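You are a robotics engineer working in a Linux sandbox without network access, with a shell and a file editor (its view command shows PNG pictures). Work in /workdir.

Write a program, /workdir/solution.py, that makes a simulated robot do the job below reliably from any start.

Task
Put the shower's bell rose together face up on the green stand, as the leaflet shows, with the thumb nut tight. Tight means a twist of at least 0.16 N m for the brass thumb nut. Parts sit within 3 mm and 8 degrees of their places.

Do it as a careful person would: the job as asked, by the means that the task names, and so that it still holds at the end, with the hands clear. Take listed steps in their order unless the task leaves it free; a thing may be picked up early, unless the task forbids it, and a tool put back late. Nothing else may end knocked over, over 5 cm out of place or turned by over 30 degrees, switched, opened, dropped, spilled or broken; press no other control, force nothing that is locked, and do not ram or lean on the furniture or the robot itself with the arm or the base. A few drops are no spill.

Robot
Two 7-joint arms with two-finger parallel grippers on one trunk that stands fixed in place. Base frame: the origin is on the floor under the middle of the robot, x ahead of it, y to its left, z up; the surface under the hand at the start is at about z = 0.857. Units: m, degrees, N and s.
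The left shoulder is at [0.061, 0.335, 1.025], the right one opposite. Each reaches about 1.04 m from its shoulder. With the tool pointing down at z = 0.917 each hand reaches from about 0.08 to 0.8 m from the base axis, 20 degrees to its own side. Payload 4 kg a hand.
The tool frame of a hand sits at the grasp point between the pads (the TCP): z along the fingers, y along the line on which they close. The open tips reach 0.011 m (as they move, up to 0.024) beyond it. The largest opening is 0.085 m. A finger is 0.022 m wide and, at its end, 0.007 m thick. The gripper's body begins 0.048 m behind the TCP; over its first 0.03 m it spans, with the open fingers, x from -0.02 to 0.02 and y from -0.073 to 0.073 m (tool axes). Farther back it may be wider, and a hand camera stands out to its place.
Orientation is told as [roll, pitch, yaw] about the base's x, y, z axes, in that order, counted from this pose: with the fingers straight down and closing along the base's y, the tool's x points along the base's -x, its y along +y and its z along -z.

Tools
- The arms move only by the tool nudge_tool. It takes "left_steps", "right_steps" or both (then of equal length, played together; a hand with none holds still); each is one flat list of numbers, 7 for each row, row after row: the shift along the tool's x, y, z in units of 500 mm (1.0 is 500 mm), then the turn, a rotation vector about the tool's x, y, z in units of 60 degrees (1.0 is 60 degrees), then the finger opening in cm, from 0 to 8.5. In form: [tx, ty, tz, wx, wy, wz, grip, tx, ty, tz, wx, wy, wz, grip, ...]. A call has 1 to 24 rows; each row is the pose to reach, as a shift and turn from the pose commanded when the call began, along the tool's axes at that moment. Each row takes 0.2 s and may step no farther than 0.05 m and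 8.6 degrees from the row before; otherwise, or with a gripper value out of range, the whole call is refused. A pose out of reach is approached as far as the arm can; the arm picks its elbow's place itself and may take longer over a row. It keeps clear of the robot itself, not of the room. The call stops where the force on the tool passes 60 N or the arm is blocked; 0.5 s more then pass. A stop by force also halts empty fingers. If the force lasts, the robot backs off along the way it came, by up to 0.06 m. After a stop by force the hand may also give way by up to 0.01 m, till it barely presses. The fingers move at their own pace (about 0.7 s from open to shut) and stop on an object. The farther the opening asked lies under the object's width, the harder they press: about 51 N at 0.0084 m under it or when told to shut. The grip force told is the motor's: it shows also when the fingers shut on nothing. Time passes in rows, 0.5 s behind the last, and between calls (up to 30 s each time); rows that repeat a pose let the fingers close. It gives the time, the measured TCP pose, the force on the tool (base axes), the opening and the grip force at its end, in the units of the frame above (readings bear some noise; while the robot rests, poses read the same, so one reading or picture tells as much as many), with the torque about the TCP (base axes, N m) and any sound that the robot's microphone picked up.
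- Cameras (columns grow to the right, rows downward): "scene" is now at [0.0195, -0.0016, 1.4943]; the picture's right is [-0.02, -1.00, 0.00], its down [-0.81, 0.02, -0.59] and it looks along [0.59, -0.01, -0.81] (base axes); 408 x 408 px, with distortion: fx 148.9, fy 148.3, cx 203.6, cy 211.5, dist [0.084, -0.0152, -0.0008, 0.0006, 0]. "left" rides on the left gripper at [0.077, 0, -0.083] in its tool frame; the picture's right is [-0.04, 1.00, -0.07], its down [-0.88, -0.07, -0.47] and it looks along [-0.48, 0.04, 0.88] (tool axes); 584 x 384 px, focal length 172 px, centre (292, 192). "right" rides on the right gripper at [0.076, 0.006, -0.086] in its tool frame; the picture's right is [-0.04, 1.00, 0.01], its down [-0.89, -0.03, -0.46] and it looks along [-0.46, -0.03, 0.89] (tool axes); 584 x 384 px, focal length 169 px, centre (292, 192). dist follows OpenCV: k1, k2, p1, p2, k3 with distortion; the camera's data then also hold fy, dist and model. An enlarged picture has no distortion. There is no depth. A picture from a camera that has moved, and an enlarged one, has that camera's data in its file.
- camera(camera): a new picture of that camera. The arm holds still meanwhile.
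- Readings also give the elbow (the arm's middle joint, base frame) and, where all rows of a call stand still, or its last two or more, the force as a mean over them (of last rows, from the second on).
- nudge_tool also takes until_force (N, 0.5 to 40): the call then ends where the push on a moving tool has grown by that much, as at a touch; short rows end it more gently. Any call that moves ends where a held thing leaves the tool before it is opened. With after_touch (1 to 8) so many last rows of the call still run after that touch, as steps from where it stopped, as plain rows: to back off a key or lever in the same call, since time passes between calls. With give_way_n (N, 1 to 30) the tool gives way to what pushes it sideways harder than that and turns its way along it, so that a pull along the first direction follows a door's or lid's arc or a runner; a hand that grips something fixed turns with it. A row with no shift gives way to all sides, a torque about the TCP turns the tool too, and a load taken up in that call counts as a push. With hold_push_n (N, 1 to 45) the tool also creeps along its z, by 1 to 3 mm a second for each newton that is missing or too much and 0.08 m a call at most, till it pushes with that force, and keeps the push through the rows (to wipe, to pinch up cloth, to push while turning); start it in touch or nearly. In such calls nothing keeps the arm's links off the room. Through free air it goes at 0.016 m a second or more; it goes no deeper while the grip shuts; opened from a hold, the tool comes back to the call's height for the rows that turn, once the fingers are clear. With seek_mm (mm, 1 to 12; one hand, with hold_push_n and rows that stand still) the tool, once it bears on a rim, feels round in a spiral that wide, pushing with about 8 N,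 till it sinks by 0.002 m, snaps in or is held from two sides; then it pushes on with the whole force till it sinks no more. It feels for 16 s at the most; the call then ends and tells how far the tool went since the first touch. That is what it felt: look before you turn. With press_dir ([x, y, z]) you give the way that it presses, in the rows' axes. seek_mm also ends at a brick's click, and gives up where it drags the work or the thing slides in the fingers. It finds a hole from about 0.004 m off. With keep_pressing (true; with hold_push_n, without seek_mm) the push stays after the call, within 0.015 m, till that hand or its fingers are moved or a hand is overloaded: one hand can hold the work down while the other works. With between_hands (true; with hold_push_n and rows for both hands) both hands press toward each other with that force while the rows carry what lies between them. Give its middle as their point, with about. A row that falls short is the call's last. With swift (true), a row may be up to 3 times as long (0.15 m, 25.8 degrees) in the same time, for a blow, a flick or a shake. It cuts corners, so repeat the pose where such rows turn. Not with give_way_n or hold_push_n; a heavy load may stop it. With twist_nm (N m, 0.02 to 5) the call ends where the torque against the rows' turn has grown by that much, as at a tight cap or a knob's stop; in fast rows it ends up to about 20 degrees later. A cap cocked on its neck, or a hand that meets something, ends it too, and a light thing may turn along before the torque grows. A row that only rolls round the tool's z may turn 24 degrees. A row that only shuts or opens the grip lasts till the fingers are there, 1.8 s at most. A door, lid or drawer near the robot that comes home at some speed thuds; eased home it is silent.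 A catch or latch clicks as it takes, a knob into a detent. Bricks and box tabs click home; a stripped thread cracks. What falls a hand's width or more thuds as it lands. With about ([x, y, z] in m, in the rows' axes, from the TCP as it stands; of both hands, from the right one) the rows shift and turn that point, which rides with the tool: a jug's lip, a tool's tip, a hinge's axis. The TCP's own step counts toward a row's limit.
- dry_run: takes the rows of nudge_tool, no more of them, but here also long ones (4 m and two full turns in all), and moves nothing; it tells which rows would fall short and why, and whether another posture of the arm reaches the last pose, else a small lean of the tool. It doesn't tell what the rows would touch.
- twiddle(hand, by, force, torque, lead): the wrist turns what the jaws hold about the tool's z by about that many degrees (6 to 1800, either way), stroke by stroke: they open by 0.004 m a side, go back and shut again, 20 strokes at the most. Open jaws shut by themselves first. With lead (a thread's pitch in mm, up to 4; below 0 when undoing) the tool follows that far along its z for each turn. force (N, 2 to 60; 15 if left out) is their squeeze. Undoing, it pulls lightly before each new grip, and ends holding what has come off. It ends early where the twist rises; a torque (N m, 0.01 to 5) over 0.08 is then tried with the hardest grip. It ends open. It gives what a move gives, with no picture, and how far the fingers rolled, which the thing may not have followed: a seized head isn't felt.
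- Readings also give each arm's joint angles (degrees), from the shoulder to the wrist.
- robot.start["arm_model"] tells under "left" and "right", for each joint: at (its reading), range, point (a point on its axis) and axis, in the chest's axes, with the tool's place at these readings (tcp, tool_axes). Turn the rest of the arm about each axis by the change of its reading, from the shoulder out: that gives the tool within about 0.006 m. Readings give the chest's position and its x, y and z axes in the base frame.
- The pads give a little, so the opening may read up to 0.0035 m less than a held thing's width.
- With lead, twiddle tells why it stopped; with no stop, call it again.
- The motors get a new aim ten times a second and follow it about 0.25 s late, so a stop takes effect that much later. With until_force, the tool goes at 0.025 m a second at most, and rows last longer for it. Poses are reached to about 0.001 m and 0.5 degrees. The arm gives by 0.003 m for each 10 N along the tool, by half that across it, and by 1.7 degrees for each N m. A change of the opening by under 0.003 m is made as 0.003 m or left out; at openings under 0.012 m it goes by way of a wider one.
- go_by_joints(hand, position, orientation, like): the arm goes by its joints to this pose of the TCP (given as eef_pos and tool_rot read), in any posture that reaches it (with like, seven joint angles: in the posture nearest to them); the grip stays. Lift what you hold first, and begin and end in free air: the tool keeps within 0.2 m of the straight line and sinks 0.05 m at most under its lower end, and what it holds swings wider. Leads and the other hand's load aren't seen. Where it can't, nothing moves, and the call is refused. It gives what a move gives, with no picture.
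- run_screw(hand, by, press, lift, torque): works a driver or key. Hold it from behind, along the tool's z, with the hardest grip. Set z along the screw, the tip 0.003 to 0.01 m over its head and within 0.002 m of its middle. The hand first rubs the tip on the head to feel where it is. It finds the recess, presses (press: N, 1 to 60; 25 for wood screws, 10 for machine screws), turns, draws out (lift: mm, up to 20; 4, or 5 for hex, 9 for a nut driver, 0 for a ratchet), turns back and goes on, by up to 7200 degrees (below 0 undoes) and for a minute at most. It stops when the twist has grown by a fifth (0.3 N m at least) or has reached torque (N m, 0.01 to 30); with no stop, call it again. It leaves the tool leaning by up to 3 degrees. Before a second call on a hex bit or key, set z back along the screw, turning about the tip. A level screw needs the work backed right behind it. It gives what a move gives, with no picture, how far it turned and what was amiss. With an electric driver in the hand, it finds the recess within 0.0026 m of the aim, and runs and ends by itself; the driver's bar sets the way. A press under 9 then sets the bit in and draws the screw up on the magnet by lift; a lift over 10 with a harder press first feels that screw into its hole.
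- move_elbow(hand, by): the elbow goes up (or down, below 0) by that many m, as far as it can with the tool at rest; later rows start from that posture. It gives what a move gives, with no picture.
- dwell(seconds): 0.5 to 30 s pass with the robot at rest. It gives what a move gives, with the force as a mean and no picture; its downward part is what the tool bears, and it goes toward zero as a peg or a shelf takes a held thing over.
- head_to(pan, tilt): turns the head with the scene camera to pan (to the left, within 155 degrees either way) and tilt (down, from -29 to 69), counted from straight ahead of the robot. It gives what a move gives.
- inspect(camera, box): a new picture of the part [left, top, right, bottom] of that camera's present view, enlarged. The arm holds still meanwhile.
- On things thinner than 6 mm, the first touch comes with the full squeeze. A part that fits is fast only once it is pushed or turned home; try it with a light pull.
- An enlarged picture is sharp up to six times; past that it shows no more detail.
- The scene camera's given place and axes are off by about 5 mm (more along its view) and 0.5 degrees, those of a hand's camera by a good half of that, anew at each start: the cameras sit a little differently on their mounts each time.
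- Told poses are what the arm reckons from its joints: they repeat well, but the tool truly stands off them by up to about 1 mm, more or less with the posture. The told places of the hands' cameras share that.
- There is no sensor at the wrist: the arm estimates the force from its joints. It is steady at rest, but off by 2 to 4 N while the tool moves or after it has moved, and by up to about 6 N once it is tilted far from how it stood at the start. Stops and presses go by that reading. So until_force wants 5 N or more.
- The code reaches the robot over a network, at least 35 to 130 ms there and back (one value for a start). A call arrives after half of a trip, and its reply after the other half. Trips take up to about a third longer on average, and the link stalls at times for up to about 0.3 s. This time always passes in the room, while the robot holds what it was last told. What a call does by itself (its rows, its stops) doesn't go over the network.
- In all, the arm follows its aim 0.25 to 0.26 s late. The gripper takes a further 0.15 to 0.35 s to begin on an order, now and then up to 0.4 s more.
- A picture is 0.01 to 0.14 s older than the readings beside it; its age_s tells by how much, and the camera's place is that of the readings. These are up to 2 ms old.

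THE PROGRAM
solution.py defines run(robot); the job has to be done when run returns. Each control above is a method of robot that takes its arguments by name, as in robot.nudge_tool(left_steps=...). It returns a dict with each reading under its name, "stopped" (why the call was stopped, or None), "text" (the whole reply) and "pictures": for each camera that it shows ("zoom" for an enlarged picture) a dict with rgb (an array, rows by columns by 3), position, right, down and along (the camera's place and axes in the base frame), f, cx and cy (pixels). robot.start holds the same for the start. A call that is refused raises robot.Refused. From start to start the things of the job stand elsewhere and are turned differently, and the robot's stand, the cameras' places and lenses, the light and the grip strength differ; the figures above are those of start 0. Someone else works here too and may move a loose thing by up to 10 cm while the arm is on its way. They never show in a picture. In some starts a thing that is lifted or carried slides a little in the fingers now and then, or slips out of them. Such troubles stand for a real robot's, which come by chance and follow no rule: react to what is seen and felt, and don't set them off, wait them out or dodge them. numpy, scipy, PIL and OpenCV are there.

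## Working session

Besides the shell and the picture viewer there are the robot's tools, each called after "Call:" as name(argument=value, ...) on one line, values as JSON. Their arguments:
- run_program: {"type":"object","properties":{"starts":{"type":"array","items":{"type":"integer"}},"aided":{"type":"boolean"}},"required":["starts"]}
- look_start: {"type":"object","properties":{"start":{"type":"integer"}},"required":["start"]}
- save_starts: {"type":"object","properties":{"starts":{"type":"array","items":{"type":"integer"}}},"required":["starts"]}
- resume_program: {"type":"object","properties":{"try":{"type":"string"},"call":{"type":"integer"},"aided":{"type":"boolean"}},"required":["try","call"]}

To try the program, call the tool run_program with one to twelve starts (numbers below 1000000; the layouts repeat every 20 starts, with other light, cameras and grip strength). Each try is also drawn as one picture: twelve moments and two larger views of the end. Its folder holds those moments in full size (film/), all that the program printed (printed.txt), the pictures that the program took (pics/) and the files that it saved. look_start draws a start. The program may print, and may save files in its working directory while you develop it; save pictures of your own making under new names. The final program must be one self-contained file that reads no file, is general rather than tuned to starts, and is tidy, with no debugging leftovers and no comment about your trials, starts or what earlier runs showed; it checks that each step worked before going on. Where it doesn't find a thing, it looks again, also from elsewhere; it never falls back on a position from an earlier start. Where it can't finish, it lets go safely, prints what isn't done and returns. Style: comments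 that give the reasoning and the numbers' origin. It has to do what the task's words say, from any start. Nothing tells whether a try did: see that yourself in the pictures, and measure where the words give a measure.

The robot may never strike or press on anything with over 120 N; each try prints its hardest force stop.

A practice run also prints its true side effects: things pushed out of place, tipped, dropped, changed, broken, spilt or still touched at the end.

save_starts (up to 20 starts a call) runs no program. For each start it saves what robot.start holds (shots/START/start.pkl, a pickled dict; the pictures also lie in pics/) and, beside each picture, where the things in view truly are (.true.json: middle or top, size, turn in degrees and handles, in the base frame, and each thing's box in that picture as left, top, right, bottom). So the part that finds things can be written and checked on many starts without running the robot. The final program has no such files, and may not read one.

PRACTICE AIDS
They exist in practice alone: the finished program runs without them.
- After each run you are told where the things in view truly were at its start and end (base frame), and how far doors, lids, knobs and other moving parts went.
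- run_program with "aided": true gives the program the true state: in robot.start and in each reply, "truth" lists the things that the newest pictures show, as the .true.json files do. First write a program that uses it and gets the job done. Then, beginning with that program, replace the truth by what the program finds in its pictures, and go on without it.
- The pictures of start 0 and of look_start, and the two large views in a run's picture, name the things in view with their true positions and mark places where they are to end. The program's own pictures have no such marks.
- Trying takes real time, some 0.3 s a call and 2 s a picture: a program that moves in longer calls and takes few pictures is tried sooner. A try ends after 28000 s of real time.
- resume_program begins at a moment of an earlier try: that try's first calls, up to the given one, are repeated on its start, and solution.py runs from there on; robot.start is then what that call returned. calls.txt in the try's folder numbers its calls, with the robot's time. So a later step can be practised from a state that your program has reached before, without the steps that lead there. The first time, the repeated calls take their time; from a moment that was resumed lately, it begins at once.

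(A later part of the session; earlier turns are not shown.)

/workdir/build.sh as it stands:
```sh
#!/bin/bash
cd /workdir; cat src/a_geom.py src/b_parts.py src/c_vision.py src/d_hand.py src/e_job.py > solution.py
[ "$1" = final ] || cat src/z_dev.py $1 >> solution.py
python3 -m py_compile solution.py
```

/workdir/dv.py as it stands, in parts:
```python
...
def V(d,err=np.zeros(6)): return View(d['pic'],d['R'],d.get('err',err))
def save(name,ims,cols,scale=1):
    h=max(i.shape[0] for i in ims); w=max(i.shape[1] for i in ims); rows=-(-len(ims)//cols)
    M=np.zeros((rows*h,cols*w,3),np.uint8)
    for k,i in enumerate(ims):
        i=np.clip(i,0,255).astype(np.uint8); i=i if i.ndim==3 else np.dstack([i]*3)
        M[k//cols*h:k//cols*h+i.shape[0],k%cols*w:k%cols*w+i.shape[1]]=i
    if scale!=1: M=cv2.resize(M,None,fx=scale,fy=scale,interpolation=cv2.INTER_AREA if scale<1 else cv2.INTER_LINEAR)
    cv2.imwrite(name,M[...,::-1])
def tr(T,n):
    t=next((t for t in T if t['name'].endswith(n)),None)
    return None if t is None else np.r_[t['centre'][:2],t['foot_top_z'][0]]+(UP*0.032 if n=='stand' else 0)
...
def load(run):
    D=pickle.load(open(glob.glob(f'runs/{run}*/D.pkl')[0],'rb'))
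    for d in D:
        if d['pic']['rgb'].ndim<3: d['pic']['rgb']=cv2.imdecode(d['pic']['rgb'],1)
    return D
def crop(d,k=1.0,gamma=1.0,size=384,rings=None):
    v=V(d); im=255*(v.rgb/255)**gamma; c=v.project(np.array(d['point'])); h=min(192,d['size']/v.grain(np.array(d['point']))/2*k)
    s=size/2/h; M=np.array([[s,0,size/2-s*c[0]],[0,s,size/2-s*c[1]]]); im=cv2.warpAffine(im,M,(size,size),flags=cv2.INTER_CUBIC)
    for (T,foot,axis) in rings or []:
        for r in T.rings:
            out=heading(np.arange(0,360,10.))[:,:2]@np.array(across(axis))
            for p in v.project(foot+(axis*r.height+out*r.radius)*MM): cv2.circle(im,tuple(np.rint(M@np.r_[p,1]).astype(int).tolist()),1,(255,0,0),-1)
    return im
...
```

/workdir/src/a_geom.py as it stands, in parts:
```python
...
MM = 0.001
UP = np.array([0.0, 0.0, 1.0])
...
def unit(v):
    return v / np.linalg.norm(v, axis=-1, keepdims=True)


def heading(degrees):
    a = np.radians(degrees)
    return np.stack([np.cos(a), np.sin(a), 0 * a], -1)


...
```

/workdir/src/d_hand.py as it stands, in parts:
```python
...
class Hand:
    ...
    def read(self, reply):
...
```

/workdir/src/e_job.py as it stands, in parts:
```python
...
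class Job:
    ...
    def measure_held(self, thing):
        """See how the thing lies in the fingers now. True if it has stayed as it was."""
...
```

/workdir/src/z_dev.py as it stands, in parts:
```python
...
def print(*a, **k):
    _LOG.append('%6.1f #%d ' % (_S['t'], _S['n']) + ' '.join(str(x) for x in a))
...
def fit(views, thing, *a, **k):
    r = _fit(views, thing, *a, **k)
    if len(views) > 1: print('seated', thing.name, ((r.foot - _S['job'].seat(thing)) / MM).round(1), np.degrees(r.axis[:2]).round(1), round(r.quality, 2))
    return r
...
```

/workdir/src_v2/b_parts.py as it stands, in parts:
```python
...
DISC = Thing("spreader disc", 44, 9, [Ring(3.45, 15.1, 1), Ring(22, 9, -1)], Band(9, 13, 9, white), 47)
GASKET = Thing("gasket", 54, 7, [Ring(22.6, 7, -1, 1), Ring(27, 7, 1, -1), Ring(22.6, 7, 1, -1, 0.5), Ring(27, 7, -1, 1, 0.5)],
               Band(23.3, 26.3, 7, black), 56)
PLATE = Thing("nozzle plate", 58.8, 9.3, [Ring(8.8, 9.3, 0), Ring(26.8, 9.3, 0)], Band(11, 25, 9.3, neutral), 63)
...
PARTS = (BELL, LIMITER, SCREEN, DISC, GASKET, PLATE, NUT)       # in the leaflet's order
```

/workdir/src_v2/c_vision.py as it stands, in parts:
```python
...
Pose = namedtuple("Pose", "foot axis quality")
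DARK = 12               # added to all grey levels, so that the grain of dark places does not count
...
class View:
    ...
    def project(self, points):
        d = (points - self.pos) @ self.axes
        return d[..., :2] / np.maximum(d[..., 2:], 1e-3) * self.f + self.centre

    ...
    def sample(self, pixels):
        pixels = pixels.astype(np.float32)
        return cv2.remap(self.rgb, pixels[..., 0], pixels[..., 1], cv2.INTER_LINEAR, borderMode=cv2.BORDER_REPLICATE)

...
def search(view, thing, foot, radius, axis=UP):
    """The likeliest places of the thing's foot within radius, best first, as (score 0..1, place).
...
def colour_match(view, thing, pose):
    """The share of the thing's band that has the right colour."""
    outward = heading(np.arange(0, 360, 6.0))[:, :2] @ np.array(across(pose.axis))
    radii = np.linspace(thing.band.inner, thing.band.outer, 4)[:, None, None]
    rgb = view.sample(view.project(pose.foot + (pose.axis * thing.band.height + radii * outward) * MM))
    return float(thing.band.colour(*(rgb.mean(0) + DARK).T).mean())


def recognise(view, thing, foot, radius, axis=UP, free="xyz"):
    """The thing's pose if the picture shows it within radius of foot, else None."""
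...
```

```bash
cd /workdir && cat cl.py dv.py mkres.py; python3 cl.py 032_start53 205 245; grep -n "#2[0-5][0-9] " runs/032_start53/log.txt | cut -c1-200 | head -60; ls runs/032_start53
```

```text
import pickle,sys,glob,numpy as np
C=pickle.load(open(glob.glob(f'runs/{sys.argv[1]}*/C.pkl')[0],'rb'))
a,b=int(sys.argv[2]),int(sys.argv[3])
for c in C:
    if a<=c[0]<=b and c[1]!='inspect': print(c[0],c[1][:7],c[2],c[3][-16:],[round(x*1000,1) for x in c[4]],c[5],round(c[6]*1000,1),'F',c[7],'T',c[8],str(c[10])[:40] if c[10] else '')
import pickle,glob,sys,cv2,time,numpy as np
for f in ('a_geom','b_parts','c_vision'): exec(open(f'src/{f}.py').read())
np.set_printoptions(precision=4,suppress=True,linewidth=160)
def V(d,err=np.zeros(6)): return View(d['pic'],d['R'],d.get('err',err))
def save(name,ims,cols,scale=1):
    h=max(i.shape[0] for i in ims); w=max(i.shape[1] for i in ims); rows=-(-len(ims)//cols)
    M=np.zeros((rows*h,cols*w,3),np.uint8)
    for k,i in enumerate(ims):
        i=np.clip(i,0,255).astype(np.uint8); i=i if i.ndim==3 else np.dstack([i]*3)
        M[k//cols*h:k//cols*h+i.shape[0],k%cols*w:k%cols*w+i.shape[1]]=i
    if scale!=1: M=cv2.resize(M,None,fx=scale,fy=scale,interpolation=cv2.INTER_AREA if scale<1 else cv2.INTER_LINEAR)
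    cv2.imwrite(name,M[...,::-1])
def tr(T,n):
    t=next((t for t in T if t['name'].endswith(n)),None)
    return None if t is None else np.r_[t['centre'][:2],t['foot_top_z'][0]]+(UP*0.032 if n=='stand' else 0)
ALL=[STAND,BELL,LIMITER,SCREEN,DISC,GASKET,PLATE,NUT]
def load(run):
    D=pickle.load(open(glob.glob(f'runs/{run}*/D.pkl')[0],'rb'))
    for d in D:
        if d['pic']['rgb'].ndim<3: d['pic']['rgb']=cv2.imdecode(d['pic']['rgb'],1)
    return D
def crop(d,k=1.0,gamma=1.0,size=384,rings=None):
    v=V(d); im=255*(v.rgb/255)**gamma; c=v.project(np.array(d['point'])); h=min(192,d['size']/v.grain(np.array(d['point']))/2*k)
    s=size/2/h; M=np.array([[s,0,size/2-s*c[0]],[0,s,size/2-s*c[1]]]); im=cv2.warpAffine(im,M,(size,size),flags=cv2.INTER_CUBIC)
    for (T,foot,axis) in rings or []:
        for r in T.rings:
            out=heading(np.arange(0,360,10.))[:,:2]@np.array(across(axis))
            for p in v.project(foot+(axis*r.height+out*r.radius)*MM): cv2.circle(im,tuple(np.rint(M@np.r_[p,1]).astype(int).tolist()),1,(255,0,0),-1)
    return im
def show(run,idx,cols=4,**k):
    D=load(run); save('pics/m.png',[crop(D[i],**k) for i in idx],cols)
# usage: mkres.py RUN hookfile nstack -> builds a solution.py that restores the Job's state and runs hook(job)
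import sys,re,subprocess
from dv import *
run,hook,n=sys.argv[1],sys.argv[2],int(sys.argv[3])
D=load(run); err=D[-1]['err']
log=open(glob.glob(f'runs/{run}*/log.txt')[0]).read()
top=np.array([float(x) for x in re.search(r'fit_camera\s+\[Pose\(\[([^\]]*)\]',log).group(1).split()])*MM
base=top-UP*(err[2]+11.5*MM)
T=next(d['truth'] for d in D if 'note_places' in d['tag'])
places={p.name:tr(T,p.name).tolist() for p in PARTS}
open('src/x_res.py','w').write(open(hook).read()+f'''
def _run(robot):
    st = dict(robot.start); st['pictures'] = {{s: robot.camera(camera=s)['pictures'][s] for s in ('left', 'right')}}
    st['arm_model'] = dict(left=dict(point=[0, [0.0609, 0.3353, 0]], axis=[[0, 0, -1]]), right=dict(point=[0, [0.0627, -0.3346, 0]], axis=[[0, 0, 1]]))
    robot.start = st
    job = Job(robot); job.hand.error = np.array({err.tolist()}); job.base = np.array({base.tolist()}); job.table = job.seat(STAND)[2] - SOCKET_TOP
    job.places = {{k: np.array(v) for k, v in {places}.items()}}; job.holder = job.places['bell']; job.stack += PARTS[:{n}]
    hook(job)
''')
subprocess.run(['./build.sh','src/x_res.py'])
205 nudge_t 270.5 /pick:gasket [470.1, 95.8, 915.3] [-0.1, -0.2, -90.0] 17.3 F [-1.0, 0.8, 0.1] T [-0.02, -0.13, -0.04] 
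206 nudge_t 272.6 /pick:gasket [469.7, 95.4, 900.6] [-0.1, -0.2, -90.0] 17.3 F [-1.2, 0.8, 0.0] T [-0.02, -0.08, 0.04] 
207 nudge_t 274.4 /pick:gasket [469.7, 95.4, 900.5] [-0.1, -0.2, -90.0] 6.5 F [-0.8, 0.6, 0.1] T [0.02, -0.06, 0.02] 
208 nudge_t 275.8 /pick:gasket [470.2, 95.1, 925.6] [-0.1, -0.2, -90.0] 6.5 F [-0.6, 0.5, -0.1] T [0.06, 0.01, 0.1] 
210 nudge_t 278.6 put:gasket/carry [431.0, -133.3, 1014.9] [-0.1, -0.2, -90.0] 6.5 F [-0.9, 0.4, -0.5] T [-0.07, 0.04, -0.01] 
211 nudge_t 280.6 put:gasket/carry [413.8, -269.0, 1015.2] [-0.1, -0.2, -90.0] 6.5 F [-0.5, 1.4, -0.5] T [-0.09, -0.02, -0.03] 
213 nudge_t 281.7 /put:gasket [414.3, -231.9, 1015.1] [-0.1, -0.3, -90.0] 6.5 F [-1.6, 0.6, -1.5] T [-0.2, -0.18, -0.05] 
214 nudge_t 282.9 /put:gasket [414.2, -231.9, 982.4] [-0.1, -0.2, -90.0] 6.5 F [-1.1, 0.4, -0.9] T [0.04, -0.08, -0.1] 
216 nudge_t 284.5 thread_on:gasket [414.5, -231.9, 975.0] [-0.1, -0.2, -90.0] 6.5 F [-0.7, 0.9, 0.1] T [-0.1, -0.16, 0.03] 
217 nudge_t 286.3 /put:gasket [414.5, -231.8, 975.0] [-0.1, -0.2, -90.0] 11.9 F [-0.9, 1.2, 0.1] T [-0.12, -0.18, 0.02] 
218 nudge_t 288.3 /put:gasket [414.4, -231.9, 989.1] [-0.2, -0.2, -90.1] 11.9 F [-0.8, 1.5, -1.4] T [-0.24, -0.07, 0.03] 
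220 nudge_t 289.3 ated_tilt:gasket [414.2, -232.3, 1008.9] [-0.1, -0.2, -90.0] 11.9 F [-1.1, 0.6, -0.4] T [0.02, 0.06, -0.05] 
221 nudge_t 291.0 ated_tilt:gasket [437.7, -231.3, 1008.6] [-0.2, -0.2, -90.0] 84.8 F [-1.1, -0.2, 0.1] T [0.05, -0.06, -0.03] 
223 nudge_t 292.5 ated_tilt:gasket [483.2, -276.5, 1009.0] [-0.2, -0.3, -90.0] 84.8 F [-2.0, 0.7, -0.7] T [-0.07, -0.24, -0.04] 
225 nudge_t 294.3 /centre_gasket [437.7, -231.7, 1008.9] [-0.2, -0.3, -90.0] 72.9 F [-0.6, 0.0, -0.1] T [0.08, -0.07, -0.04] 
226 nudge_t 295.4 /centre_gasket [437.6, -231.8, 979.1] [-0.2, -0.3, -90.0] 72.9 F [-1.1, 1.1, -0.6] T [-0.17, -0.05, -0.05] 
227 nudge_t 296.4 /centre_gasket [438.7, -231.0, 979.3] [-0.2, -0.3, -90.0] 72.9 F [-0.7, 0.0, -1.9] T [0.08, 0.0, -0.05] 
228 nudge_t 298.0 /centre_gasket [439.2, -230.8, 971.3] [-0.2, -0.3, -90.0] 72.9 F [-0.2, 1.7, 0.5] T [-0.33, -0.01, 0.17] 
229 nudge_t 299.6 /centre_gasket [439.2, -230.6, 971.2] [-0.2, 0.0, -89.9] 52.9 F [-1.1, 1.6, -0.3] T [-0.23, -0.12, -0.03] 
230 nudge_t 301.2 /centre_gasket [439.2, -230.6, 971.2] [-0.2, 0.0, -89.9] 72.9 F [-1.1, 1.7, -0.3] T [-0.24, -0.11, -0.02] 
231 nudge_t 302.1 /centre_gasket [438.0, -231.0, 1008.9] [-0.1, 0.1, -89.9] 72.9 F [-1.1, 0.4, -0.6] T [-0.13, -0.14, -0.03] 
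232 nudge_t 305.5 /centre_gasket [438.5, -231.4, 1008.4] [-0.2, -0.2, -180.0] 72.9 F [-0.9, 0.7, 0.3] T [-0.15, -0.04, 0.01] 
233 nudge_t 306.7 /centre_gasket [439.3, -231.1, 979.1] [-0.2, -0.2, -179.9] 72.9 F [-1.1, -0.5, -0.2] T [0.1, -0.15, -0.01] 
234 nudge_t 307.7 /centre_gasket [437.8, -230.6, 979.3] [-0.2, -0.2, -179.9] 72.9 F [-1.7, 0.7, -0.7] T [-0.1, -0.16, -0.04] 
235 nudge_t 308.7 /centre_gasket [437.5, -232.0, 979.3] [-0.2, -0.2, -179.9] 72.9 F [-1.5, 0.4, -0.7] T [-0.01, -0.17, -0.09] 
236 nudge_t 309.6 /centre_gasket [437.7, -230.8, 979.1] [-0.2, -0.2, -179.9] 72.9 F [-1.7, 0.3, 0.2] T [-0.05, -0.3, -0.05] 
237 nudge_t 311.2 /centre_gasket [438.3, -231.0, 971.4] [-0.2, -0.2, -179.9] 72.9 F [-1.4, -0.9, 1.3] T [0.07, -0.27, -0.11] 
238 nudge_t 312.8 /centre_gasket [438.6, -231.0, 971.9] [-0.1, -0.2, -179.9] 52.9 F [0.9, 0.7, 0.6] T [-0.1, 0.0, -0.01] 
239 nudge_t 314.4 /centre_gasket [438.5, -231.0, 970.9] [-0.1, -0.2, -179.8] 72.9 F [0.7, 0.6, -0.7] T [0.07, 0.23, 0.01] 
240 nudge_t 315.5 ated_tilt:gasket [438.5, -230.4, 1009.7] [-0.2, -0.1, -179.9] 72.9 F [0.1, 1.1, -0.9] T [-0.27, 0.16, -0.03] 
241 nudge_t 318.8 ated_tilt:gasket [438.1, -231.1, 1008.7] [0.1, 0.0, -89.9] 84.8 F [-0.7, -0.5, -1.3] T [0.07, -0.04, 0.01] 
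243 nudge_t 320.3 ated_tilt:gasket [483.7, -275.8, 1008.9] [0.0, 0.0, -89.9] 84.8 F [-0.9, 0.4, -1.2] T [-0.13, -0.06, -0.1] 
245 nudge_t 322.8 /centre_gasket [438.5, -230.9, 1008.9] [-0.1, 0.0, -45.1] 72.9 F [-0.1, 0.8, -0.8] T [-0.16, 0.06, -0.04] 
192: 263.1 #200 << choose_grasp gasket [-90,[-23.5  -0.   -0. ]] gap 85.3  
193: 268.1 #203       search v54 gasket r 5 [(0.62, '[494.1  95.6 874.7]'), (0.47, '[492.7  95.6 874.7]')]
194: 268.1 #203       rec v54 gasket Pose([493.7  95.7 874.7] ax[ 0.  -0.1] q0.84) TRUE [494, 95] z[875, 882] yaw111 tilt0
195: 275.8 #208 >> /pick:gasket/measure_held:gasket joints [ 55.  44.  18.  64. -13.  74.  52.]
196: 275.8 #209       search v55 gasket r 10 [(0.53, '[493.6  95.4 899.8]'), (0.26, '[492.9 100.1 899.8]')]
197: 275.8 #209       rec v55 gasket Pose([493.8  95.5 899.9] ax[-0.2 -0.1] q0.72) TRUE [494, 95] z[900, 907] yaw111 tilt0
198: 275.8 #209 << measure_held gasket True gap 6.5 Pose([ 0.5 23.7 25.6] ax[-0.2 -0.1] q0.71) 
199: 275.8 #209 << pick gasket None gap 6.5  
200: 275.8 #209 >> /put:gasket joints [ 55.  44.  18.  64. -13.  74.  52.]
201: 275.8 #209 >> /put:gasket/carry joints [ 55.  44.  18.  64. -13.  74.  52.]
202: 280.6 #212       search v56 spreader disc r 12 [(0.7, '[ 438.7 -231.6  936.4]'), (0.39, '[ 441.5 -236.   936.4]')]
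203: 280.6 #212       rec v56 disc Pose([ 438.7 -231.4  936.4] ax[0. 0.] q0.86) TRUE [439, -232] z[936, 951] yaw-29 tilt0
204: 280.6 #212 << carry  None gap 6.5  
205: 282.9 #214 >> /put:gasket/measure_held:gasket joints [ 37.  12.  26. 106.  -6.  63.  81.]
206: 282.9 #215       search v57 gasket r 10 [(0.55, '[ 437.1 -231.5  956.8]'), (0.35, '[ 436.5 -226.8  956.8]')]
207: 282.9 #215       rec v57 gasket Pose([ 437.6 -231.8  956.4] ax[-0.3 -0. ] q0.73) TRUE [437, -232] z[956, 964] yaw111 tilt0
208: 282.9 #215 << measure_held gasket True gap 6.5 Pose([ 0.3 23.4 25.9] ax[-0.2 -0.1] q0.72) 
209: 282.9 #215 >> /put:gasket/thread_on:gasket joints [ 37.  12.  26. 106.  -6.  63.  81.]
210: 284.5 #216 << thread_on gasket True gap 6.5  foot 59.7
211: 288.3 #219       search v58 gasket r 10 [(0.17, '[ 432.3 -223.6  963.1]'), (0.16, '[ 437.1 -222.3  963.1]')]
212: 288.3 #219       rec v58 gasket None TRUE [440, -231] z[943, 956] yaw110 tilt5
213: 288.3 #219 << put gasket None gap 11.9  
214: 288.3 #219 >> /seated_tilt:gasket joints [ 36.  12.  26. 105.  -6.  64.  81.]
215: 292.5 #224       search v59 gasket r 12 [(0.61, '[ 439.5 -231.9  945.4]'), (0.29, '[ 438.2 -229.2  945.4]')]
216: 292.5 #224       rec v59 gasket None TRUE [440, -231] z[943, 956] yaw110 tilt5
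217: 292.5 #224       search v60 gasket r 12 [(0.57, '[ 439.5 -231.2  945.4]'), (0.31, '[ 438.2 -227.9  945.4]')]
218: 292.5 #224       rec v60 gasket Pose([ 440.2 -231.1  946.1] ax[0. 0.] q0.53) TRUE [440, -231] z[943, 956] yaw110 tilt5
219: 292.5 #224 seated gasket [1.8 0.  1. ] [-4.4  0.5] 0.73
220: 292.5 #224 << seated_tilt gasket 4.388 gap 84.8  
221: 292.5 #224 >> /centre_gasket joints [26. 19. 26. 92. -9. 71. 92.]
222: 314.4 #239 << centre_gasket  None gap 72.9  
223: 314.4 #239 >> /seated_tilt:gasket joints [ 45.  18.  41. 104. -13.  63.   0.]
224: 320.3 #244       search v61 gasket r 12 [(0.16, '[ 440.9 -242.7  945.4]'), (0.12, '[ 442.2 -240.   945.4]')]
225: 320.3 #244       rec v61 gasket None TRUE [445, -248] z[939, 963] yaw115 tilt18
226: 320.3 #244       search v62 gasket r 12 [(0.2, '[ 441.6 -242.7  945.4]'), (0.18, '[ 444.3 -241.4  945.4]')]
227: 320.3 #244       rec v62 gasket None TRUE [445, -248] z[939, 963] yaw115 tilt18
228: 320.3 #244 << seated_tilt gasket None gap 84.8  
229: 320.3 #244 >> /centre_gasket joints [27. 19. 28. 92. -9. 71. 92.]
230: 342.2 #257 << centre_gasket  None gap 73.2  
231: 342.2 #257 >> /seated_tilt:gasket joints [ 37.  16.  29. 103.  -9.  62.  40.]
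C.pkl
D.pkl
calls.txt
film
film.png
log.txt
pics
printed.txt
solution.py
```

```bash
cd /workdir && python3 -c "
from dv import *
D=load('032_start53')
save('pics/m.png',[crop(D[i],k=1.1,gamma=0.7) for i in (57,58,59,60,61,62)],3)
for i in (57,59,61,63,65):
    print(i,[(t['name'].split()[-1],[round(c*1000) for c in t['centre']],t['tilt'],[round(c*1000) for c in t['foot_top_z']]) for t in D[i]['truth'] if 'foot_top_z' in t and t['name'].split()[-1] in ('bell','stand','gasket','disc')])
"
```

```text
57 [('stand', [438, -231, 885], 0, [869, 901]), ('bell', [438, -232, 929], 0, [889, 969]), ('disc', [439, -232, 943], 0, [936, 951]), ('gasket', [437, -232, 960], 0, [956, 964])]
59 [('stand', [438, -231, 885], 0, [869, 901]), ('bell', [438, -231, 929], 0, [889, 969]), ('disc', [438, -232, 943], 0, [936, 951]), ('gasket', [440, -231, 950], 5, [943, 956])]
61 [('stand', [438, -231, 885], 0, [869, 901]), ('bell', [442, -241, 933], 18, [882, 984]), ('disc', [445, -246, 946], 18, [930, 962]), ('gasket', [445, -248, 951], 18, [939, 963])]
63 [('stand', [439, -231, 885], 0, [869, 901]), ('bell', [444, -240, 933], 18, [882, 983]), ('disc', [446, -245, 946], 18, [930, 962]), ('gasket', [447, -246, 951], 18, [940, 963])]
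65 [('stand', [439, -231, 885], 0, [869, 901]), ('bell', [443, -240, 933], 18, [882, 983]), ('disc', [446, -245, 946], 18, [930, 962]), ('gasket', [446, -246, 951], 18, [940, 963])]
```

View /workdir/pics/m.png

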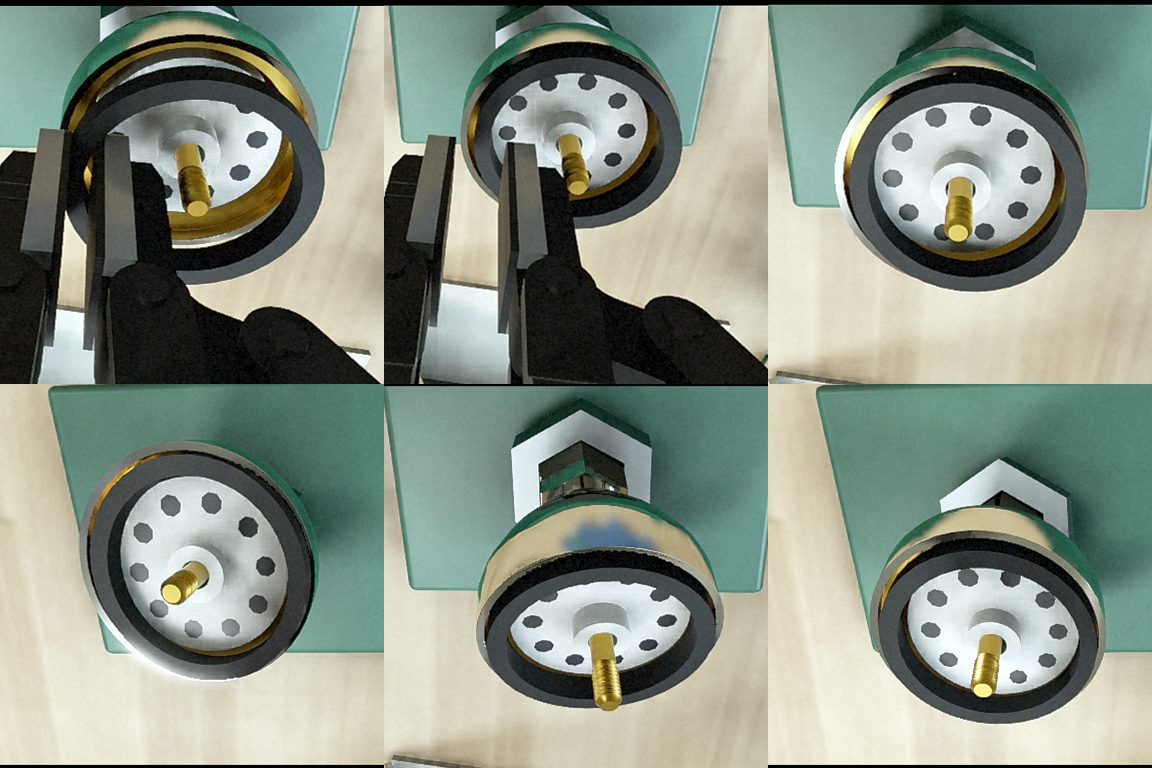

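```bash
cd /workdir && grep -n "#2[2-5][0-9] " runs/032_start58/log.txt | cut -c1-190 | head -40; python3 cl.py 032_start58 220 232; grep -l "left the tool" runs/*/log.txt; grep -c "measure_held.* False" runs/03[0-2]*/log.txt runs/02[0-9]*/log.txt | grep -v ":0"
```

```text
207: 288.6 #222 >> /pick:plate/measure_held:plate joints [ 58.  58.  23.  39. -19.  86.  -9.]
208: 288.6 #223       search v58 nozzle plate r 10 [(0.85, '[479.1 187.2 893.9]'), (0.49, '[477.7 185.  893.9]')]
209: 288.6 #223       rec v58 plate Pose([479.1 187.1 894. ] ax[-0.3 -0.2] q0.94) TRUE [479, 187] z[892, 901] yaw12 tilt0
210: 288.6 #223 << measure_held nozzle plate True gap 58.0 Pose([-0.8 -0.1 22.2] ax[0.1 0.3] q0.92) 
211: 288.6 #223 << pick nozzle plate None gap 58.0  
212: 288.6 #223 >> /put:plate joints [ 58.  58.  23.  39. -19.  86.  -9.]
213: 288.6 #223 >> /put:plate/carry joints [ 58.  58.  23.  39. -19.  86.  -9.]
214: 292.1 #225 !! nudge_tool  ['heard: thud', 'stopped in row 1 (right hand): the held thing left the tool; the commanded pose is now the measured one'] [0.4666, -0.0751, 1.0066]
215: 292.1 #225 The nozzle plate: it slipped out of the fingers.
216: 292.1 #225 >> /let_go:plate joints [40. 25. 13. 82. -5. 73. 63.]
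217: 293.5 #226 << let_go nozzle plate None gap 0.0  
218: 293.5 #226 >> /find:plate joints [40. 25. 13. 82. -5. 73. 63.]
219: 294.6 #228       search v59 nozzle plate r 15 [(0.76, '[463.8 -74.3 869.2]'), (0.38, '[465.3 -70.6 869.2]')]
220: 294.6 #228       rec v59 plate Pose([463.5 -74.4 867.8] ax[0. 0.] q0.53) TRUE [464, -73] z[860, 886] yaw60 tilt13
221: 294.6 #228 << find nozzle plate [463.5 -74.4 867.8] gap 85.2  
222: 294.6 #228 >> /pick:plate joints [37. 23. 13. 86. -5. 71. 67.]
223: 294.6 #228 >> /pick:plate/choose_grasp:plate joints [37. 23. 13. 86. -5. 71. 67.]
224: 294.6 #229 << choose_grasp nozzle plate [-90,[0. 0. 0.]] gap 85.2  
225: 299.7 #232       search v61 nozzle plate r 5 [(0.68, '[463.5 -74.4 867.8]'), (0.62, '[463.5 -72.9 867.8]')]
226: 299.7 #232       rec v61 plate None TRUE [464, -73] z[860, 886] yaw60 tilt13
227: 299.7 #232 The nozzle plate: it is no longer where it was.
228: 299.7 #232 >> /let_go:plate joints [39. 29. 10. 91. -6. 60. 63.]
229: 301.3 #233 << let_go nozzle plate None gap 67.2  
230: 301.3 #233 >> /find:plate joints [40. 25. 12. 83. -5. 73. 62.]
231: 302.5 #235       search v62 nozzle plate r 15 [(0.78, '[463.5 -74.4 867.8]'), (0.38, '[464.9 -70.7 867.8]')]
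232: 302.5 #235       rec v62 plate Pose([463.7 -74.6 867.5] ax[0. 0.] q0.48) TRUE [464, -73] z[860, 886] yaw60 tilt13
233: 302.5 #235 << find nozzle plate [463.7 -74.6 867.5] gap 85.2  
234: 302.5 #235 >> /pick:plate joints [37. 22. 12. 87. -5. 71. 66.]
235: 302.5 #235 >> /pick:plate/choose_grasp:plate joints [37. 22. 12. 87. -5. 71. 66.]
236: 302.5 #236 << choose_grasp nozzle plate [-90,[0. 0. 0.]] gap 85.2  
237: 307.6 #239       search v64 nozzle plate r 5 [(0.69, '[463.7 -74.6 867.5]'), (0.62, '[463.7 -73.1 867.5]')]
238: 307.6 #239       rec v64 plate None TRUE [464, -73] z[860, 886] yaw60 tilt13
239: 307.6 #239 The nozzle plate: it is no longer where it was.
240: 307.6 #239 >> /let_go:plate joints [40. 29. 12. 91. -6. 60. 64.]
241: 309.2 #240 << let_go nozzle plate None gap 67.2  
242: 309.2 #240 >> /find:plate joints [40. 25. 11. 83. -5. 73. 62.]
243: 310.4 #242       search v65 nozzle plate r 15 [(0.79, '[463.7 -74.6 867.5]'), (0.37, '[460.  -73.1 867.5]')]
244: 310.4 #242       rec v65 plate Pose([463.5 -74.6 867.6] ax[0. 0.] q0.46) TRUE [464, -73] z[860, 886] yaw60 tilt13
245: 310.4 #242 << find nozzle plate [463.5 -74.6 867.6] gap 85.2  
246: 310.4 #242 >> /pick:plate joints [36. 22. 12. 87. -5. 71. 66.]
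220 nudge_t 285.5 /pick:plate [479.1, 187.8, 890.8] [0.0, 0.2, -145.2] 66.8 F [1.4, -0.5, -0.2] T [0.17, 0.13, 0.1] 
221 nudge_t 287.3 /pick:plate [479.6, 188.2, 891.8] [0.3, 0.1, -145.2] 58.0 F [0.9, 1.2, 1.2] T [-0.12, 0.07, -0.04] 
222 nudge_t 288.6 /pick:plate [479.4, 187.4, 915.9] [0.3, 0.1, -145.2] 58.0 F [1.8, 1.0, -1.4] T [-0.21, 0.24, -0.2] 
224 nudge_t 291.3 /put:plate/carry [467.0, -67.6, 1007.0] [0.5, 0.1, -90.1] 53.6 F [1.9, 1.0, -0.6] T [-0.14, 0.28, 0.02] 
225 nudge_t 292.1 /put:plate/carry [466.6, -75.1, 1006.6] [0.4, -0.1, -90.1] 4.8 F [0.2, 2.0, -1.0] T [-0.27, 0.09, -0.03] stopped in row 1 (right hand): the held 
226 nudge_t 293.5 /let_go:plate [466.6, -75.0, 1006.7] [0.5, 0.0, -90.0] 0.0 F [-0.3, 0.9, -0.5] T [0.02, -0.12, -0.04] 
227 nudge_t 294.6 /find:plate [466.3, -112.7, 1003.2] [0.1, 0.1, -90.0] 85.2 F [2.3, 0.1, -2.1] T [-0.08, 0.34, -0.05] 
230 nudge_t 296.1 /pick:plate [463.5, -74.1, 1003.2] [0.1, 0.1, -90.0] 67.2 F [0.7, -0.5, -1.0] T [0.05, 0.0, 0.01] 
231 nudge_t 299.7 /pick:plate [463.0, -74.2, 928.5] [0.1, 0.0, -90.0] 67.2 F [1.7, 0.0, 1.1] T [0.04, 0.16, 0.05] 
runs/032_start58/log.txt
runs/030_start41/log.txt:1
runs/032_start41/log.txt:6
runs/032_start53/log.txt:3
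runs/032_start54/log.txt:4
runs/032_start55/log.txt:4
runs/032_start56/log.txt:7
runs/032_start57/log.txt:9
runs/032_start58/log.txt:3
runs/032_start59/log.txt:5
runs/024_start41/log.txt:5
runs/024_start48/log.txt:12
runs/025_start41/log.txt:8
runs/025_start48/log.txt:14
runs/025_start52/log.txt:5
runs/026_start41/log.txt:1
```

```bash
cd /workdir && grep -n -B6 -A3 "lies badly" runs/032_start41/log.txt | cut -c1-190; python3 -c "
from dv import *
D=load('032_start41')
d=D[50]; v=V(d); foot=d['point']-UP*9*MM
for place in [foot]+[p for _,p in search(v,DISC,foot,10*MM)]:
    p=fit([v],DISC,place,UP,'xyzab'); print(p, colour_match(v,DISC,p))
print(tr(d['truth'],'disc'))
E=load('032_start58')
save('pics/m.png',[crop(D[49]),crop(d,rings=[(DISC,foot,UP)]),crop(E[58]),crop(E[59]),crop(E[60]),crop(E[61])],3)
"
```

```text
151- 229.6 #164 << choose_grasp spreader disc [-90,[0. 0. 0.]] gap 85.3  
152- 234.8 #167       search v49 spreader disc r 5 [(0.85, '[276.6 171.3 871.9]'), (0.57, '[275.5 172.4 871.9]')]
153- 234.8 #167       rec v49 disc Pose([276.6 171.1 871.5] ax[ 0.1 -0.2] q1.00) TRUE [277, 171] z[871, 886] yaw-169 tilt0
154- 242.8 #172 >> /pick:disc/measure_held:disc joints [66. 38. -1. 76.  1. 66. 23.]
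155- 242.8 #173       search v50 spreader disc r 10 [(0.5, '[277.  170.9 896.3]'), (0.17, '[280.9 179.7 896.3]')]
156- 242.8 #173       rec v50 disc None TRUE [277, 171] z[896, 911] yaw-169 tilt0
157: 242.8 #173 The spreader disc: it lies badly in the fingers.
158- 242.8 #173 >> /let_go:disc joints [66. 38. -1. 76.  1. 66. 23.]
159- 254.0 #179 << let_go spreader disc None gap 49.5  
160- 254.0 #179 >> /find:disc joints [66. 34. -0. 66. -0. 79. 24.]
Pose(foot=array([0.2769, 0.1707, 0.8963]), axis=array([-0.0006, -0.0031,  1.    ]), quality=0.9222222222222223) 0.3619655668735504
Pose(foot=array([0.2769, 0.1707, 0.8963]), axis=array([-0.0006, -0.0031,  1.    ]), quality=0.9222222222222223) 0.36196908354759216
Pose(foot=array([0.2812, 0.1809, 0.8973]), axis=array([-0.02  ,  0.0043,  0.9998]), quality=0.26666666666666666) 0.35161811113357544
Pose(foot=array([0.2757, 0.1706, 0.896 ]), axis=array([-0.1228,  0.0114,  0.9924]), quality=0.2111111111111111) 0.3931218087673187
[0.277 0.171 0.896]
```

View /workdir/pics/m.png

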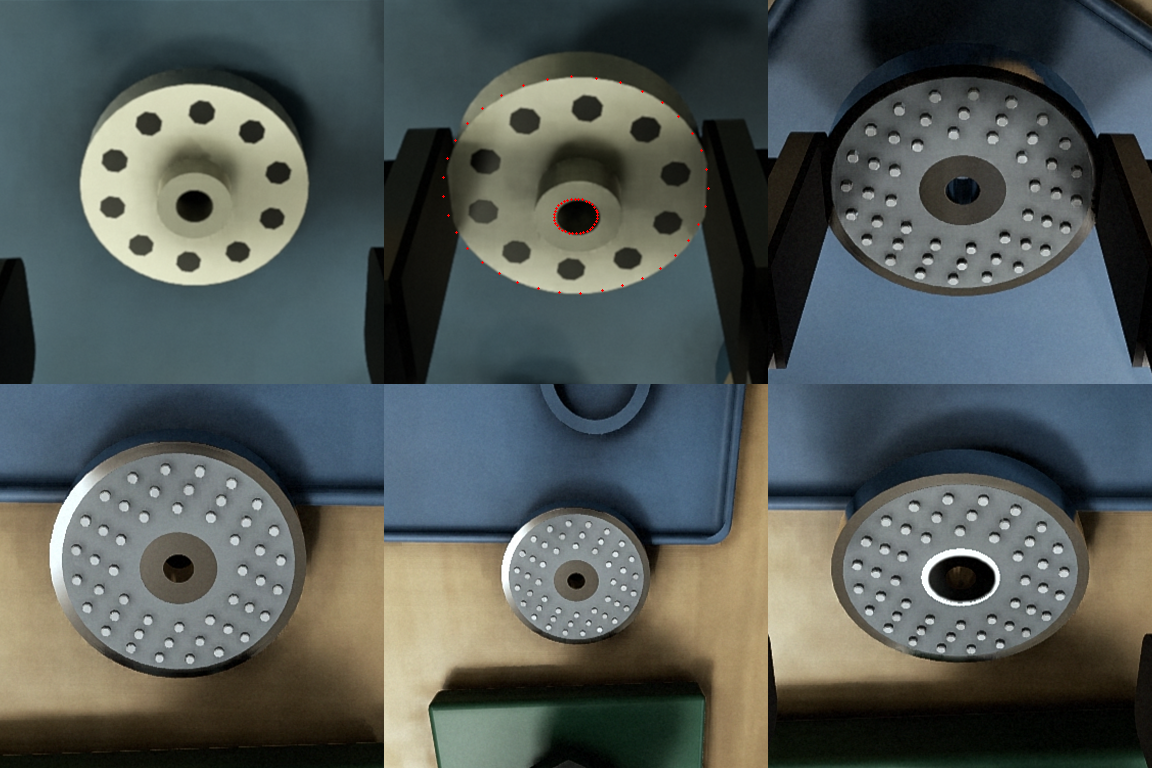

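```bash
cd /workdir && cat > colstat.py <<'E'
from dv import *
import re,collections
from multiprocessing import Pool
def one(p):
    run=p.split('/')[1]; out=[]
    try: D=load(run)
    except Exception: return out
    log=open(f'runs/{run}/log.txt').read()
    for m in re.finditer(r'rec v(\d+) (\w+) (?:Pose\(\[([^\]]*)\]|None).*?TRUE \[(-?\d+), (-?\d+)\] z\[(\d+), \d+\] yaw-?\d+ tilt(\d+)',log):
        i=int(m.group(1)); T=next((t for t in PARTS if t.name.endswith(m.group(2))),None)
        if T is None or not m.group(3): continue
        foot=np.array([float(x) for x in m.group(3).split()])*MM
        if np.hypot(foot[0]/MM-int(m.group(4)),foot[1]/MM-int(m.group(5)))>3: continue
        v=V(D[i]); pose=Pose(foot,UP,1)
        outward = heading(np.arange(0, 360, 6.0)); radii = np.linspace(T.band.inner, T.band.outer, 4)[:, None, None]
        rgb = v.sample(v.project(foot + (UP * T.band.height + radii * outward) * MM)).mean(0)+DARK
        out.append((T.name,run,i,colour_match(v,T,pose),np.median(rgb,0),D[i]['tag'][-22:]))
    return out
if __name__=='__main__':
    R=sum(Pool(4).map(one,sorted(glob.glob('runs/0[23]*/D.pkl'))),[])
    for T in PARTS:
        r=sorted([x for x in R if x[0]==T.name],key=lambda x:x[3]); print(T.name,len(r))
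        for x in r[:4]: print('   ',x[1],x[2],round(x[3],2),x[4].round(),x[5])
E
nproc; time python3 colstat.py
```

```text
2
bell 93
    032_start54 17 0.9 [72. 37. 13.] bell/measure_held:bell
    032_start56 17 0.93 [61. 31. 13.] bell/measure_held:bell
    032_start41 28 0.95 [50. 29. 13.] bell/measure_held:bell
    025_start41 15 0.96 [52. 29. 13.] bell/measure_held:bell
flow limiter 81
    032_start41 43 0.86 [31. 64. 29.] /put:screen/carry
    032_start58 33 0.86 [41. 67. 34.] /put:screen/carry
    024_start41 30 0.87 [33. 61. 25.] /put:screen/carry
    032_start54 32 0.87 [ 66. 104.  52.] /put:screen/carry
grit screen 80
    032_start54 30 0.81 [267. 248. 152.] /pick:screen
    032_start54 31 0.97 [250. 186. 109.] en/measure_held:screen
    032_start58 36 0.98 [187. 155.  85.] /seated_tilt:screen
    024_start41 26 1.0 [226. 192.  63.] ick:screen/find:screen
spreader disc 89
    032_start55 64 0.42 [121. 126. 100.] /put:plate/carry
    025_start41 42 0.51 [137. 138. 116.] disc/measure_held:disc
    032_start41 54 0.61 [148. 148. 124.] disc/measure_held:disc
    032_start56 39 0.7 [141. 135. 123.] disc/measure_held:disc
gasket 125
    032_start53 60 0.88 [55. 58. 58.] /seated_tilt:gasket
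    025_start52 50 0.93 [43. 42. 45.] /is_seated:gasket
    025_start41 64 0.96 [28. 27. 23.] /pick:gasket
    032_start54 51 0.96 [69. 63. 60.] /seated_tilt:gasket
nozzle plate 92
    024_start41 71 1.0 [134. 142. 125.] /pick:plate/find:plate
    024_start41 73 1.0 [118. 124. 109.] /pick:plate
    024_start41 74 1.0 [100. 105.  93.] ate/measure_held:plate
    024_start41 76 1.0 [94. 98. 87.] ate/measure_held:plate
thumb nut 106
    024_start48 67 0.89 [266. 254. 155.] k:nut/measure_held:nut
    025_start48 65 0.96 [260. 235. 143.] k:nut/measure_held:nut
    024_start41 79 1.0 [132.  97.  33.] /pick:nut/find:nut
    024_start41 81 1.0 [178. 145.  53.] /pick:nut
real	0m6.310s
user	0m10.651s
sys	0m0.979s
```

```bash
cd /workdir && cp -r src src_v3 && cat > qstat.py <<'E'
import re,glob,collections,numpy as np,sys
Q=collections.defaultdict(list)
for f in sorted(sum([glob.glob(f'runs/{a}*/log.txt') for a in sys.argv[1:]],[])):
    tag=''
    for l in open(f):
        m=re.search(r'>> (\S+)',l)
        if m: tag=m.group(1).split('/')[-1].split(':')[0]
        m=re.search(r'rec v(\d+) (\w+) Pose.* q([\d.]+)',l)
        if m: Q[(m.group(2),tag)].append(float(m.group(3)))
for k in sorted(Q): print(k,len(Q[k]),np.percentile(Q[k],[0,10,50,100]).round(2))
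E
python3 qstat.py 032 025
```

```text
('bell', 'carry') 11 [0.81 0.87 0.93 0.95]
('bell', 'choose_grasp') 8 [0.91 0.94 0.99 1.  ]
('bell', 'find') 14 [0.9  0.91 0.93 1.  ]
('bell', 'is_seated') 3 [0.91 0.93 0.99 0.99]
('bell', 'measure_held') 35 [0.8  0.81 0.87 0.93]
('bell', 'seated_tilt') 8 [0.91 0.96 1.   1.  ]
('disc', 'carry') 18 [0.66 0.67 0.86 0.88]
('disc', 'choose_grasp') 9 [0.99 0.99 1.   1.  ]
('disc', 'find') 17 [0.99 0.99 1.   1.  ]
('disc', 'is_seated') 3 [0.87 0.87 0.87 0.88]
('disc', 'measure_held') 22 [0.85 0.86 0.89 0.92]
('disc', 'seated_tilt') 8 [0.87 0.87 0.88 0.91]
('gasket', 'carry') 3 [0.48 0.5  0.57 0.59]
('gasket', 'choose_grasp') 8 [0.72 0.78 0.82 0.85]
('gasket', 'find') 17 [0.47 0.64 0.86 0.92]
('gasket', 'is_seated') 5 [0.51 0.53 0.89 0.93]
('gasket', 'measure_held') 28 [0.52 0.55 0.71 0.76]
('gasket', 'seated_tilt') 10 [0.48 0.52 0.88 0.94]
('limiter', 'carry') 11 [0.65 0.66 0.78 0.83]
('limiter', 'choose_grasp') 8 [1. 1. 1. 1.]
('limiter', 'find') 14 [1. 1. 1. 1.]
('limiter', 'is_seated') 3 [0.77 0.78 0.8  0.84]
('limiter', 'measure_held') 27 [0.95 0.96 0.99 1.  ]
('limiter', 'seated_tilt') 8 [0.75 0.76 0.78 0.85]
('nut', 'choose_grasp') 6 [0.94 0.95 0.98 1.  ]
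('nut', 'find') 46 [0.49 0.57 0.91 1.  ]
('nut', 'is_seated') 4 [0.47 0.48 0.5  0.88]
('nut', 'measure_held') 34 [0.81 0.85 0.89 0.98]
('nut', 'seated_tilt') 12 [0.87 0.88 0.94 0.98]
('plate', 'carry') 9 [0.77 0.85 0.94 1.  ]
('plate', 'choose_grasp') 7 [0.79 0.81 0.87 0.98]
('plate', 'find') 30 [0.46 0.47 1.   1.  ]
('plate', 'is_seated') 3 [0.84 0.86 0.94 0.97]
('plate', 'measure_held') 27 [0.53 0.63 0.84 0.95]
('plate', 'seated_tilt') 6 [0.79 0.84 0.98 1.  ]
('screen', 'carry') 11 [0.82 0.84 0.88 0.89]
('screen', 'choose_grasp') 8 [1. 1. 1. 1.]
('screen', 'find') 16 [1. 1. 1. 1.]
('screen', 'is_seated') 3 [0.83 0.83 0.84 0.85]
('screen', 'measure_held') 24 [0.62 0.74 0.82 0.9 ]
('screen', 'seated_tilt') 8 [0.77 0.81 0.84 0.85]
('stand', 'carry') 11 [0.99 0.99 1.   1.  ]
('stand', 'find') 29 [1. 1. 1. 1.]
```

```bash
cd /workdir && cat > t1.py <<'E'
from dv import *
def recognise_any(view, thing, foot, radius):
    poses=[]
    for slope, step in ((0,360),(0.17, 60), (0.4, 45)):
        for a in range(0, 360, step):
            p=recognise(view, thing, foot, radius, unit(UP + heading(a) * slope), "xyzab")
            if p: poses.append((slope,a,(p.foot/MM).round(1),np.degrees(p.axis[:2]).round(1),round(p.quality,2)))
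    return poses
for run,i,T,foot in (('032_start58',59,PLATE,[463.8,-74.3,869.2]),('032_start58',61,PLATE,[463.5,-74.4,867.8]),('032_start53',61,DISC,[440,-238,936]),('032_start53',61,GASKET,[440,-238,945]),('032_start53',59,GASKET,[438,-231,945])):
    v=V(load(run)[i]); t=time.time(); r=recognise_any(v,T,np.array(foot)*MM,15*MM); print(run,i,T.name,round(time.time()-t,1))
    for x in r: print('   ',x)
E
python3 t1.py
```

```text
032_start58 59 nozzle plate 1.6
    (0, 0, array([463.5, -73.9, 868.9]), array([ 0. , -2.7]), 0.57)
    (0.17, 0, array([463.4, -73.9, 868.9]), array([ 0.3, -2.7]), 0.57)
    (0.17, 60, array([463.5, -73.9, 869. ]), array([-0.4, -2.5]), 0.59)
    (0.17, 120, array([463.5, -73.9, 869. ]), array([-0.1, -2.4]), 0.59)
    (0.17, 180, array([463.4, -73.9, 868.9]), array([ 0.5, -2.5]), 0.58)
    (0.17, 240, array([463.5, -72.1, 869.2]), array([  0.1, -12.3]), 0.95)
    (0.17, 300, array([463.5, -72.1, 869.2]), array([  0.1, -12.3]), 0.95)
    (0.4, 0, array([462.9, -73.9, 868.6]), array([ 3.8, -3. ]), 0.48)
    (0.4, 45, array([463.5, -73.9, 869. ]), array([-0.2, -2.5]), 0.59)
    (0.4, 90, array([463.4, -77.3, 873.2]), array([ 0.7, 27. ]), 0.59)
    (0.4, 135, array([463.5, -73.9, 868.9]), array([ 0.1, -2.6]), 0.58)
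    (0.4, 225, array([463.5, -72.1, 869.2]), array([  0.1, -12.3]), 0.95)
    (0.4, 270, array([463.5, -72.1, 869.2]), array([  0.1, -12.3]), 0.95)
    (0.4, 315, array([463.5, -72.1, 869.2]), array([  0.1, -12.3]), 0.95)
032_start58 61 nozzle plate 1.9
    (0.17, 180, array([463.4, -73.2, 868. ]), array([-3.9, -5.8]), 0.46)
    (0.17, 240, array([463.1, -72.1, 868.3]), array([  1.2, -13.7]), 0.58)
    (0.4, 270, array([463.3, -72.8, 867.1]), array([ -1.8, -19.7]), 0.47)
032_start53 61 spreader disc 1.9
032_start53 61 gasket 2.8
032_start53 59 gasket 2.4
    (0, 0, array([ 439.9, -231.5,  946.1]), array([-4.6,  0.6]), 0.86)
    (0.17, 60, array([ 439.9, -231.5,  946.1]), array([-4.6,  0.6]), 0.86)
    (0.17, 120, array([ 439.9, -231.5,  946.1]), array([-4.6,  0.6]), 0.86)
    (0.17, 180, array([ 439.9, -231.5,  946.1]), array([-4.6,  0.6]), 0.86)
    (0.17, 240, array([ 439.4, -231.8,  941.6]), array([-1.7, -4.4]), 0.49)
```

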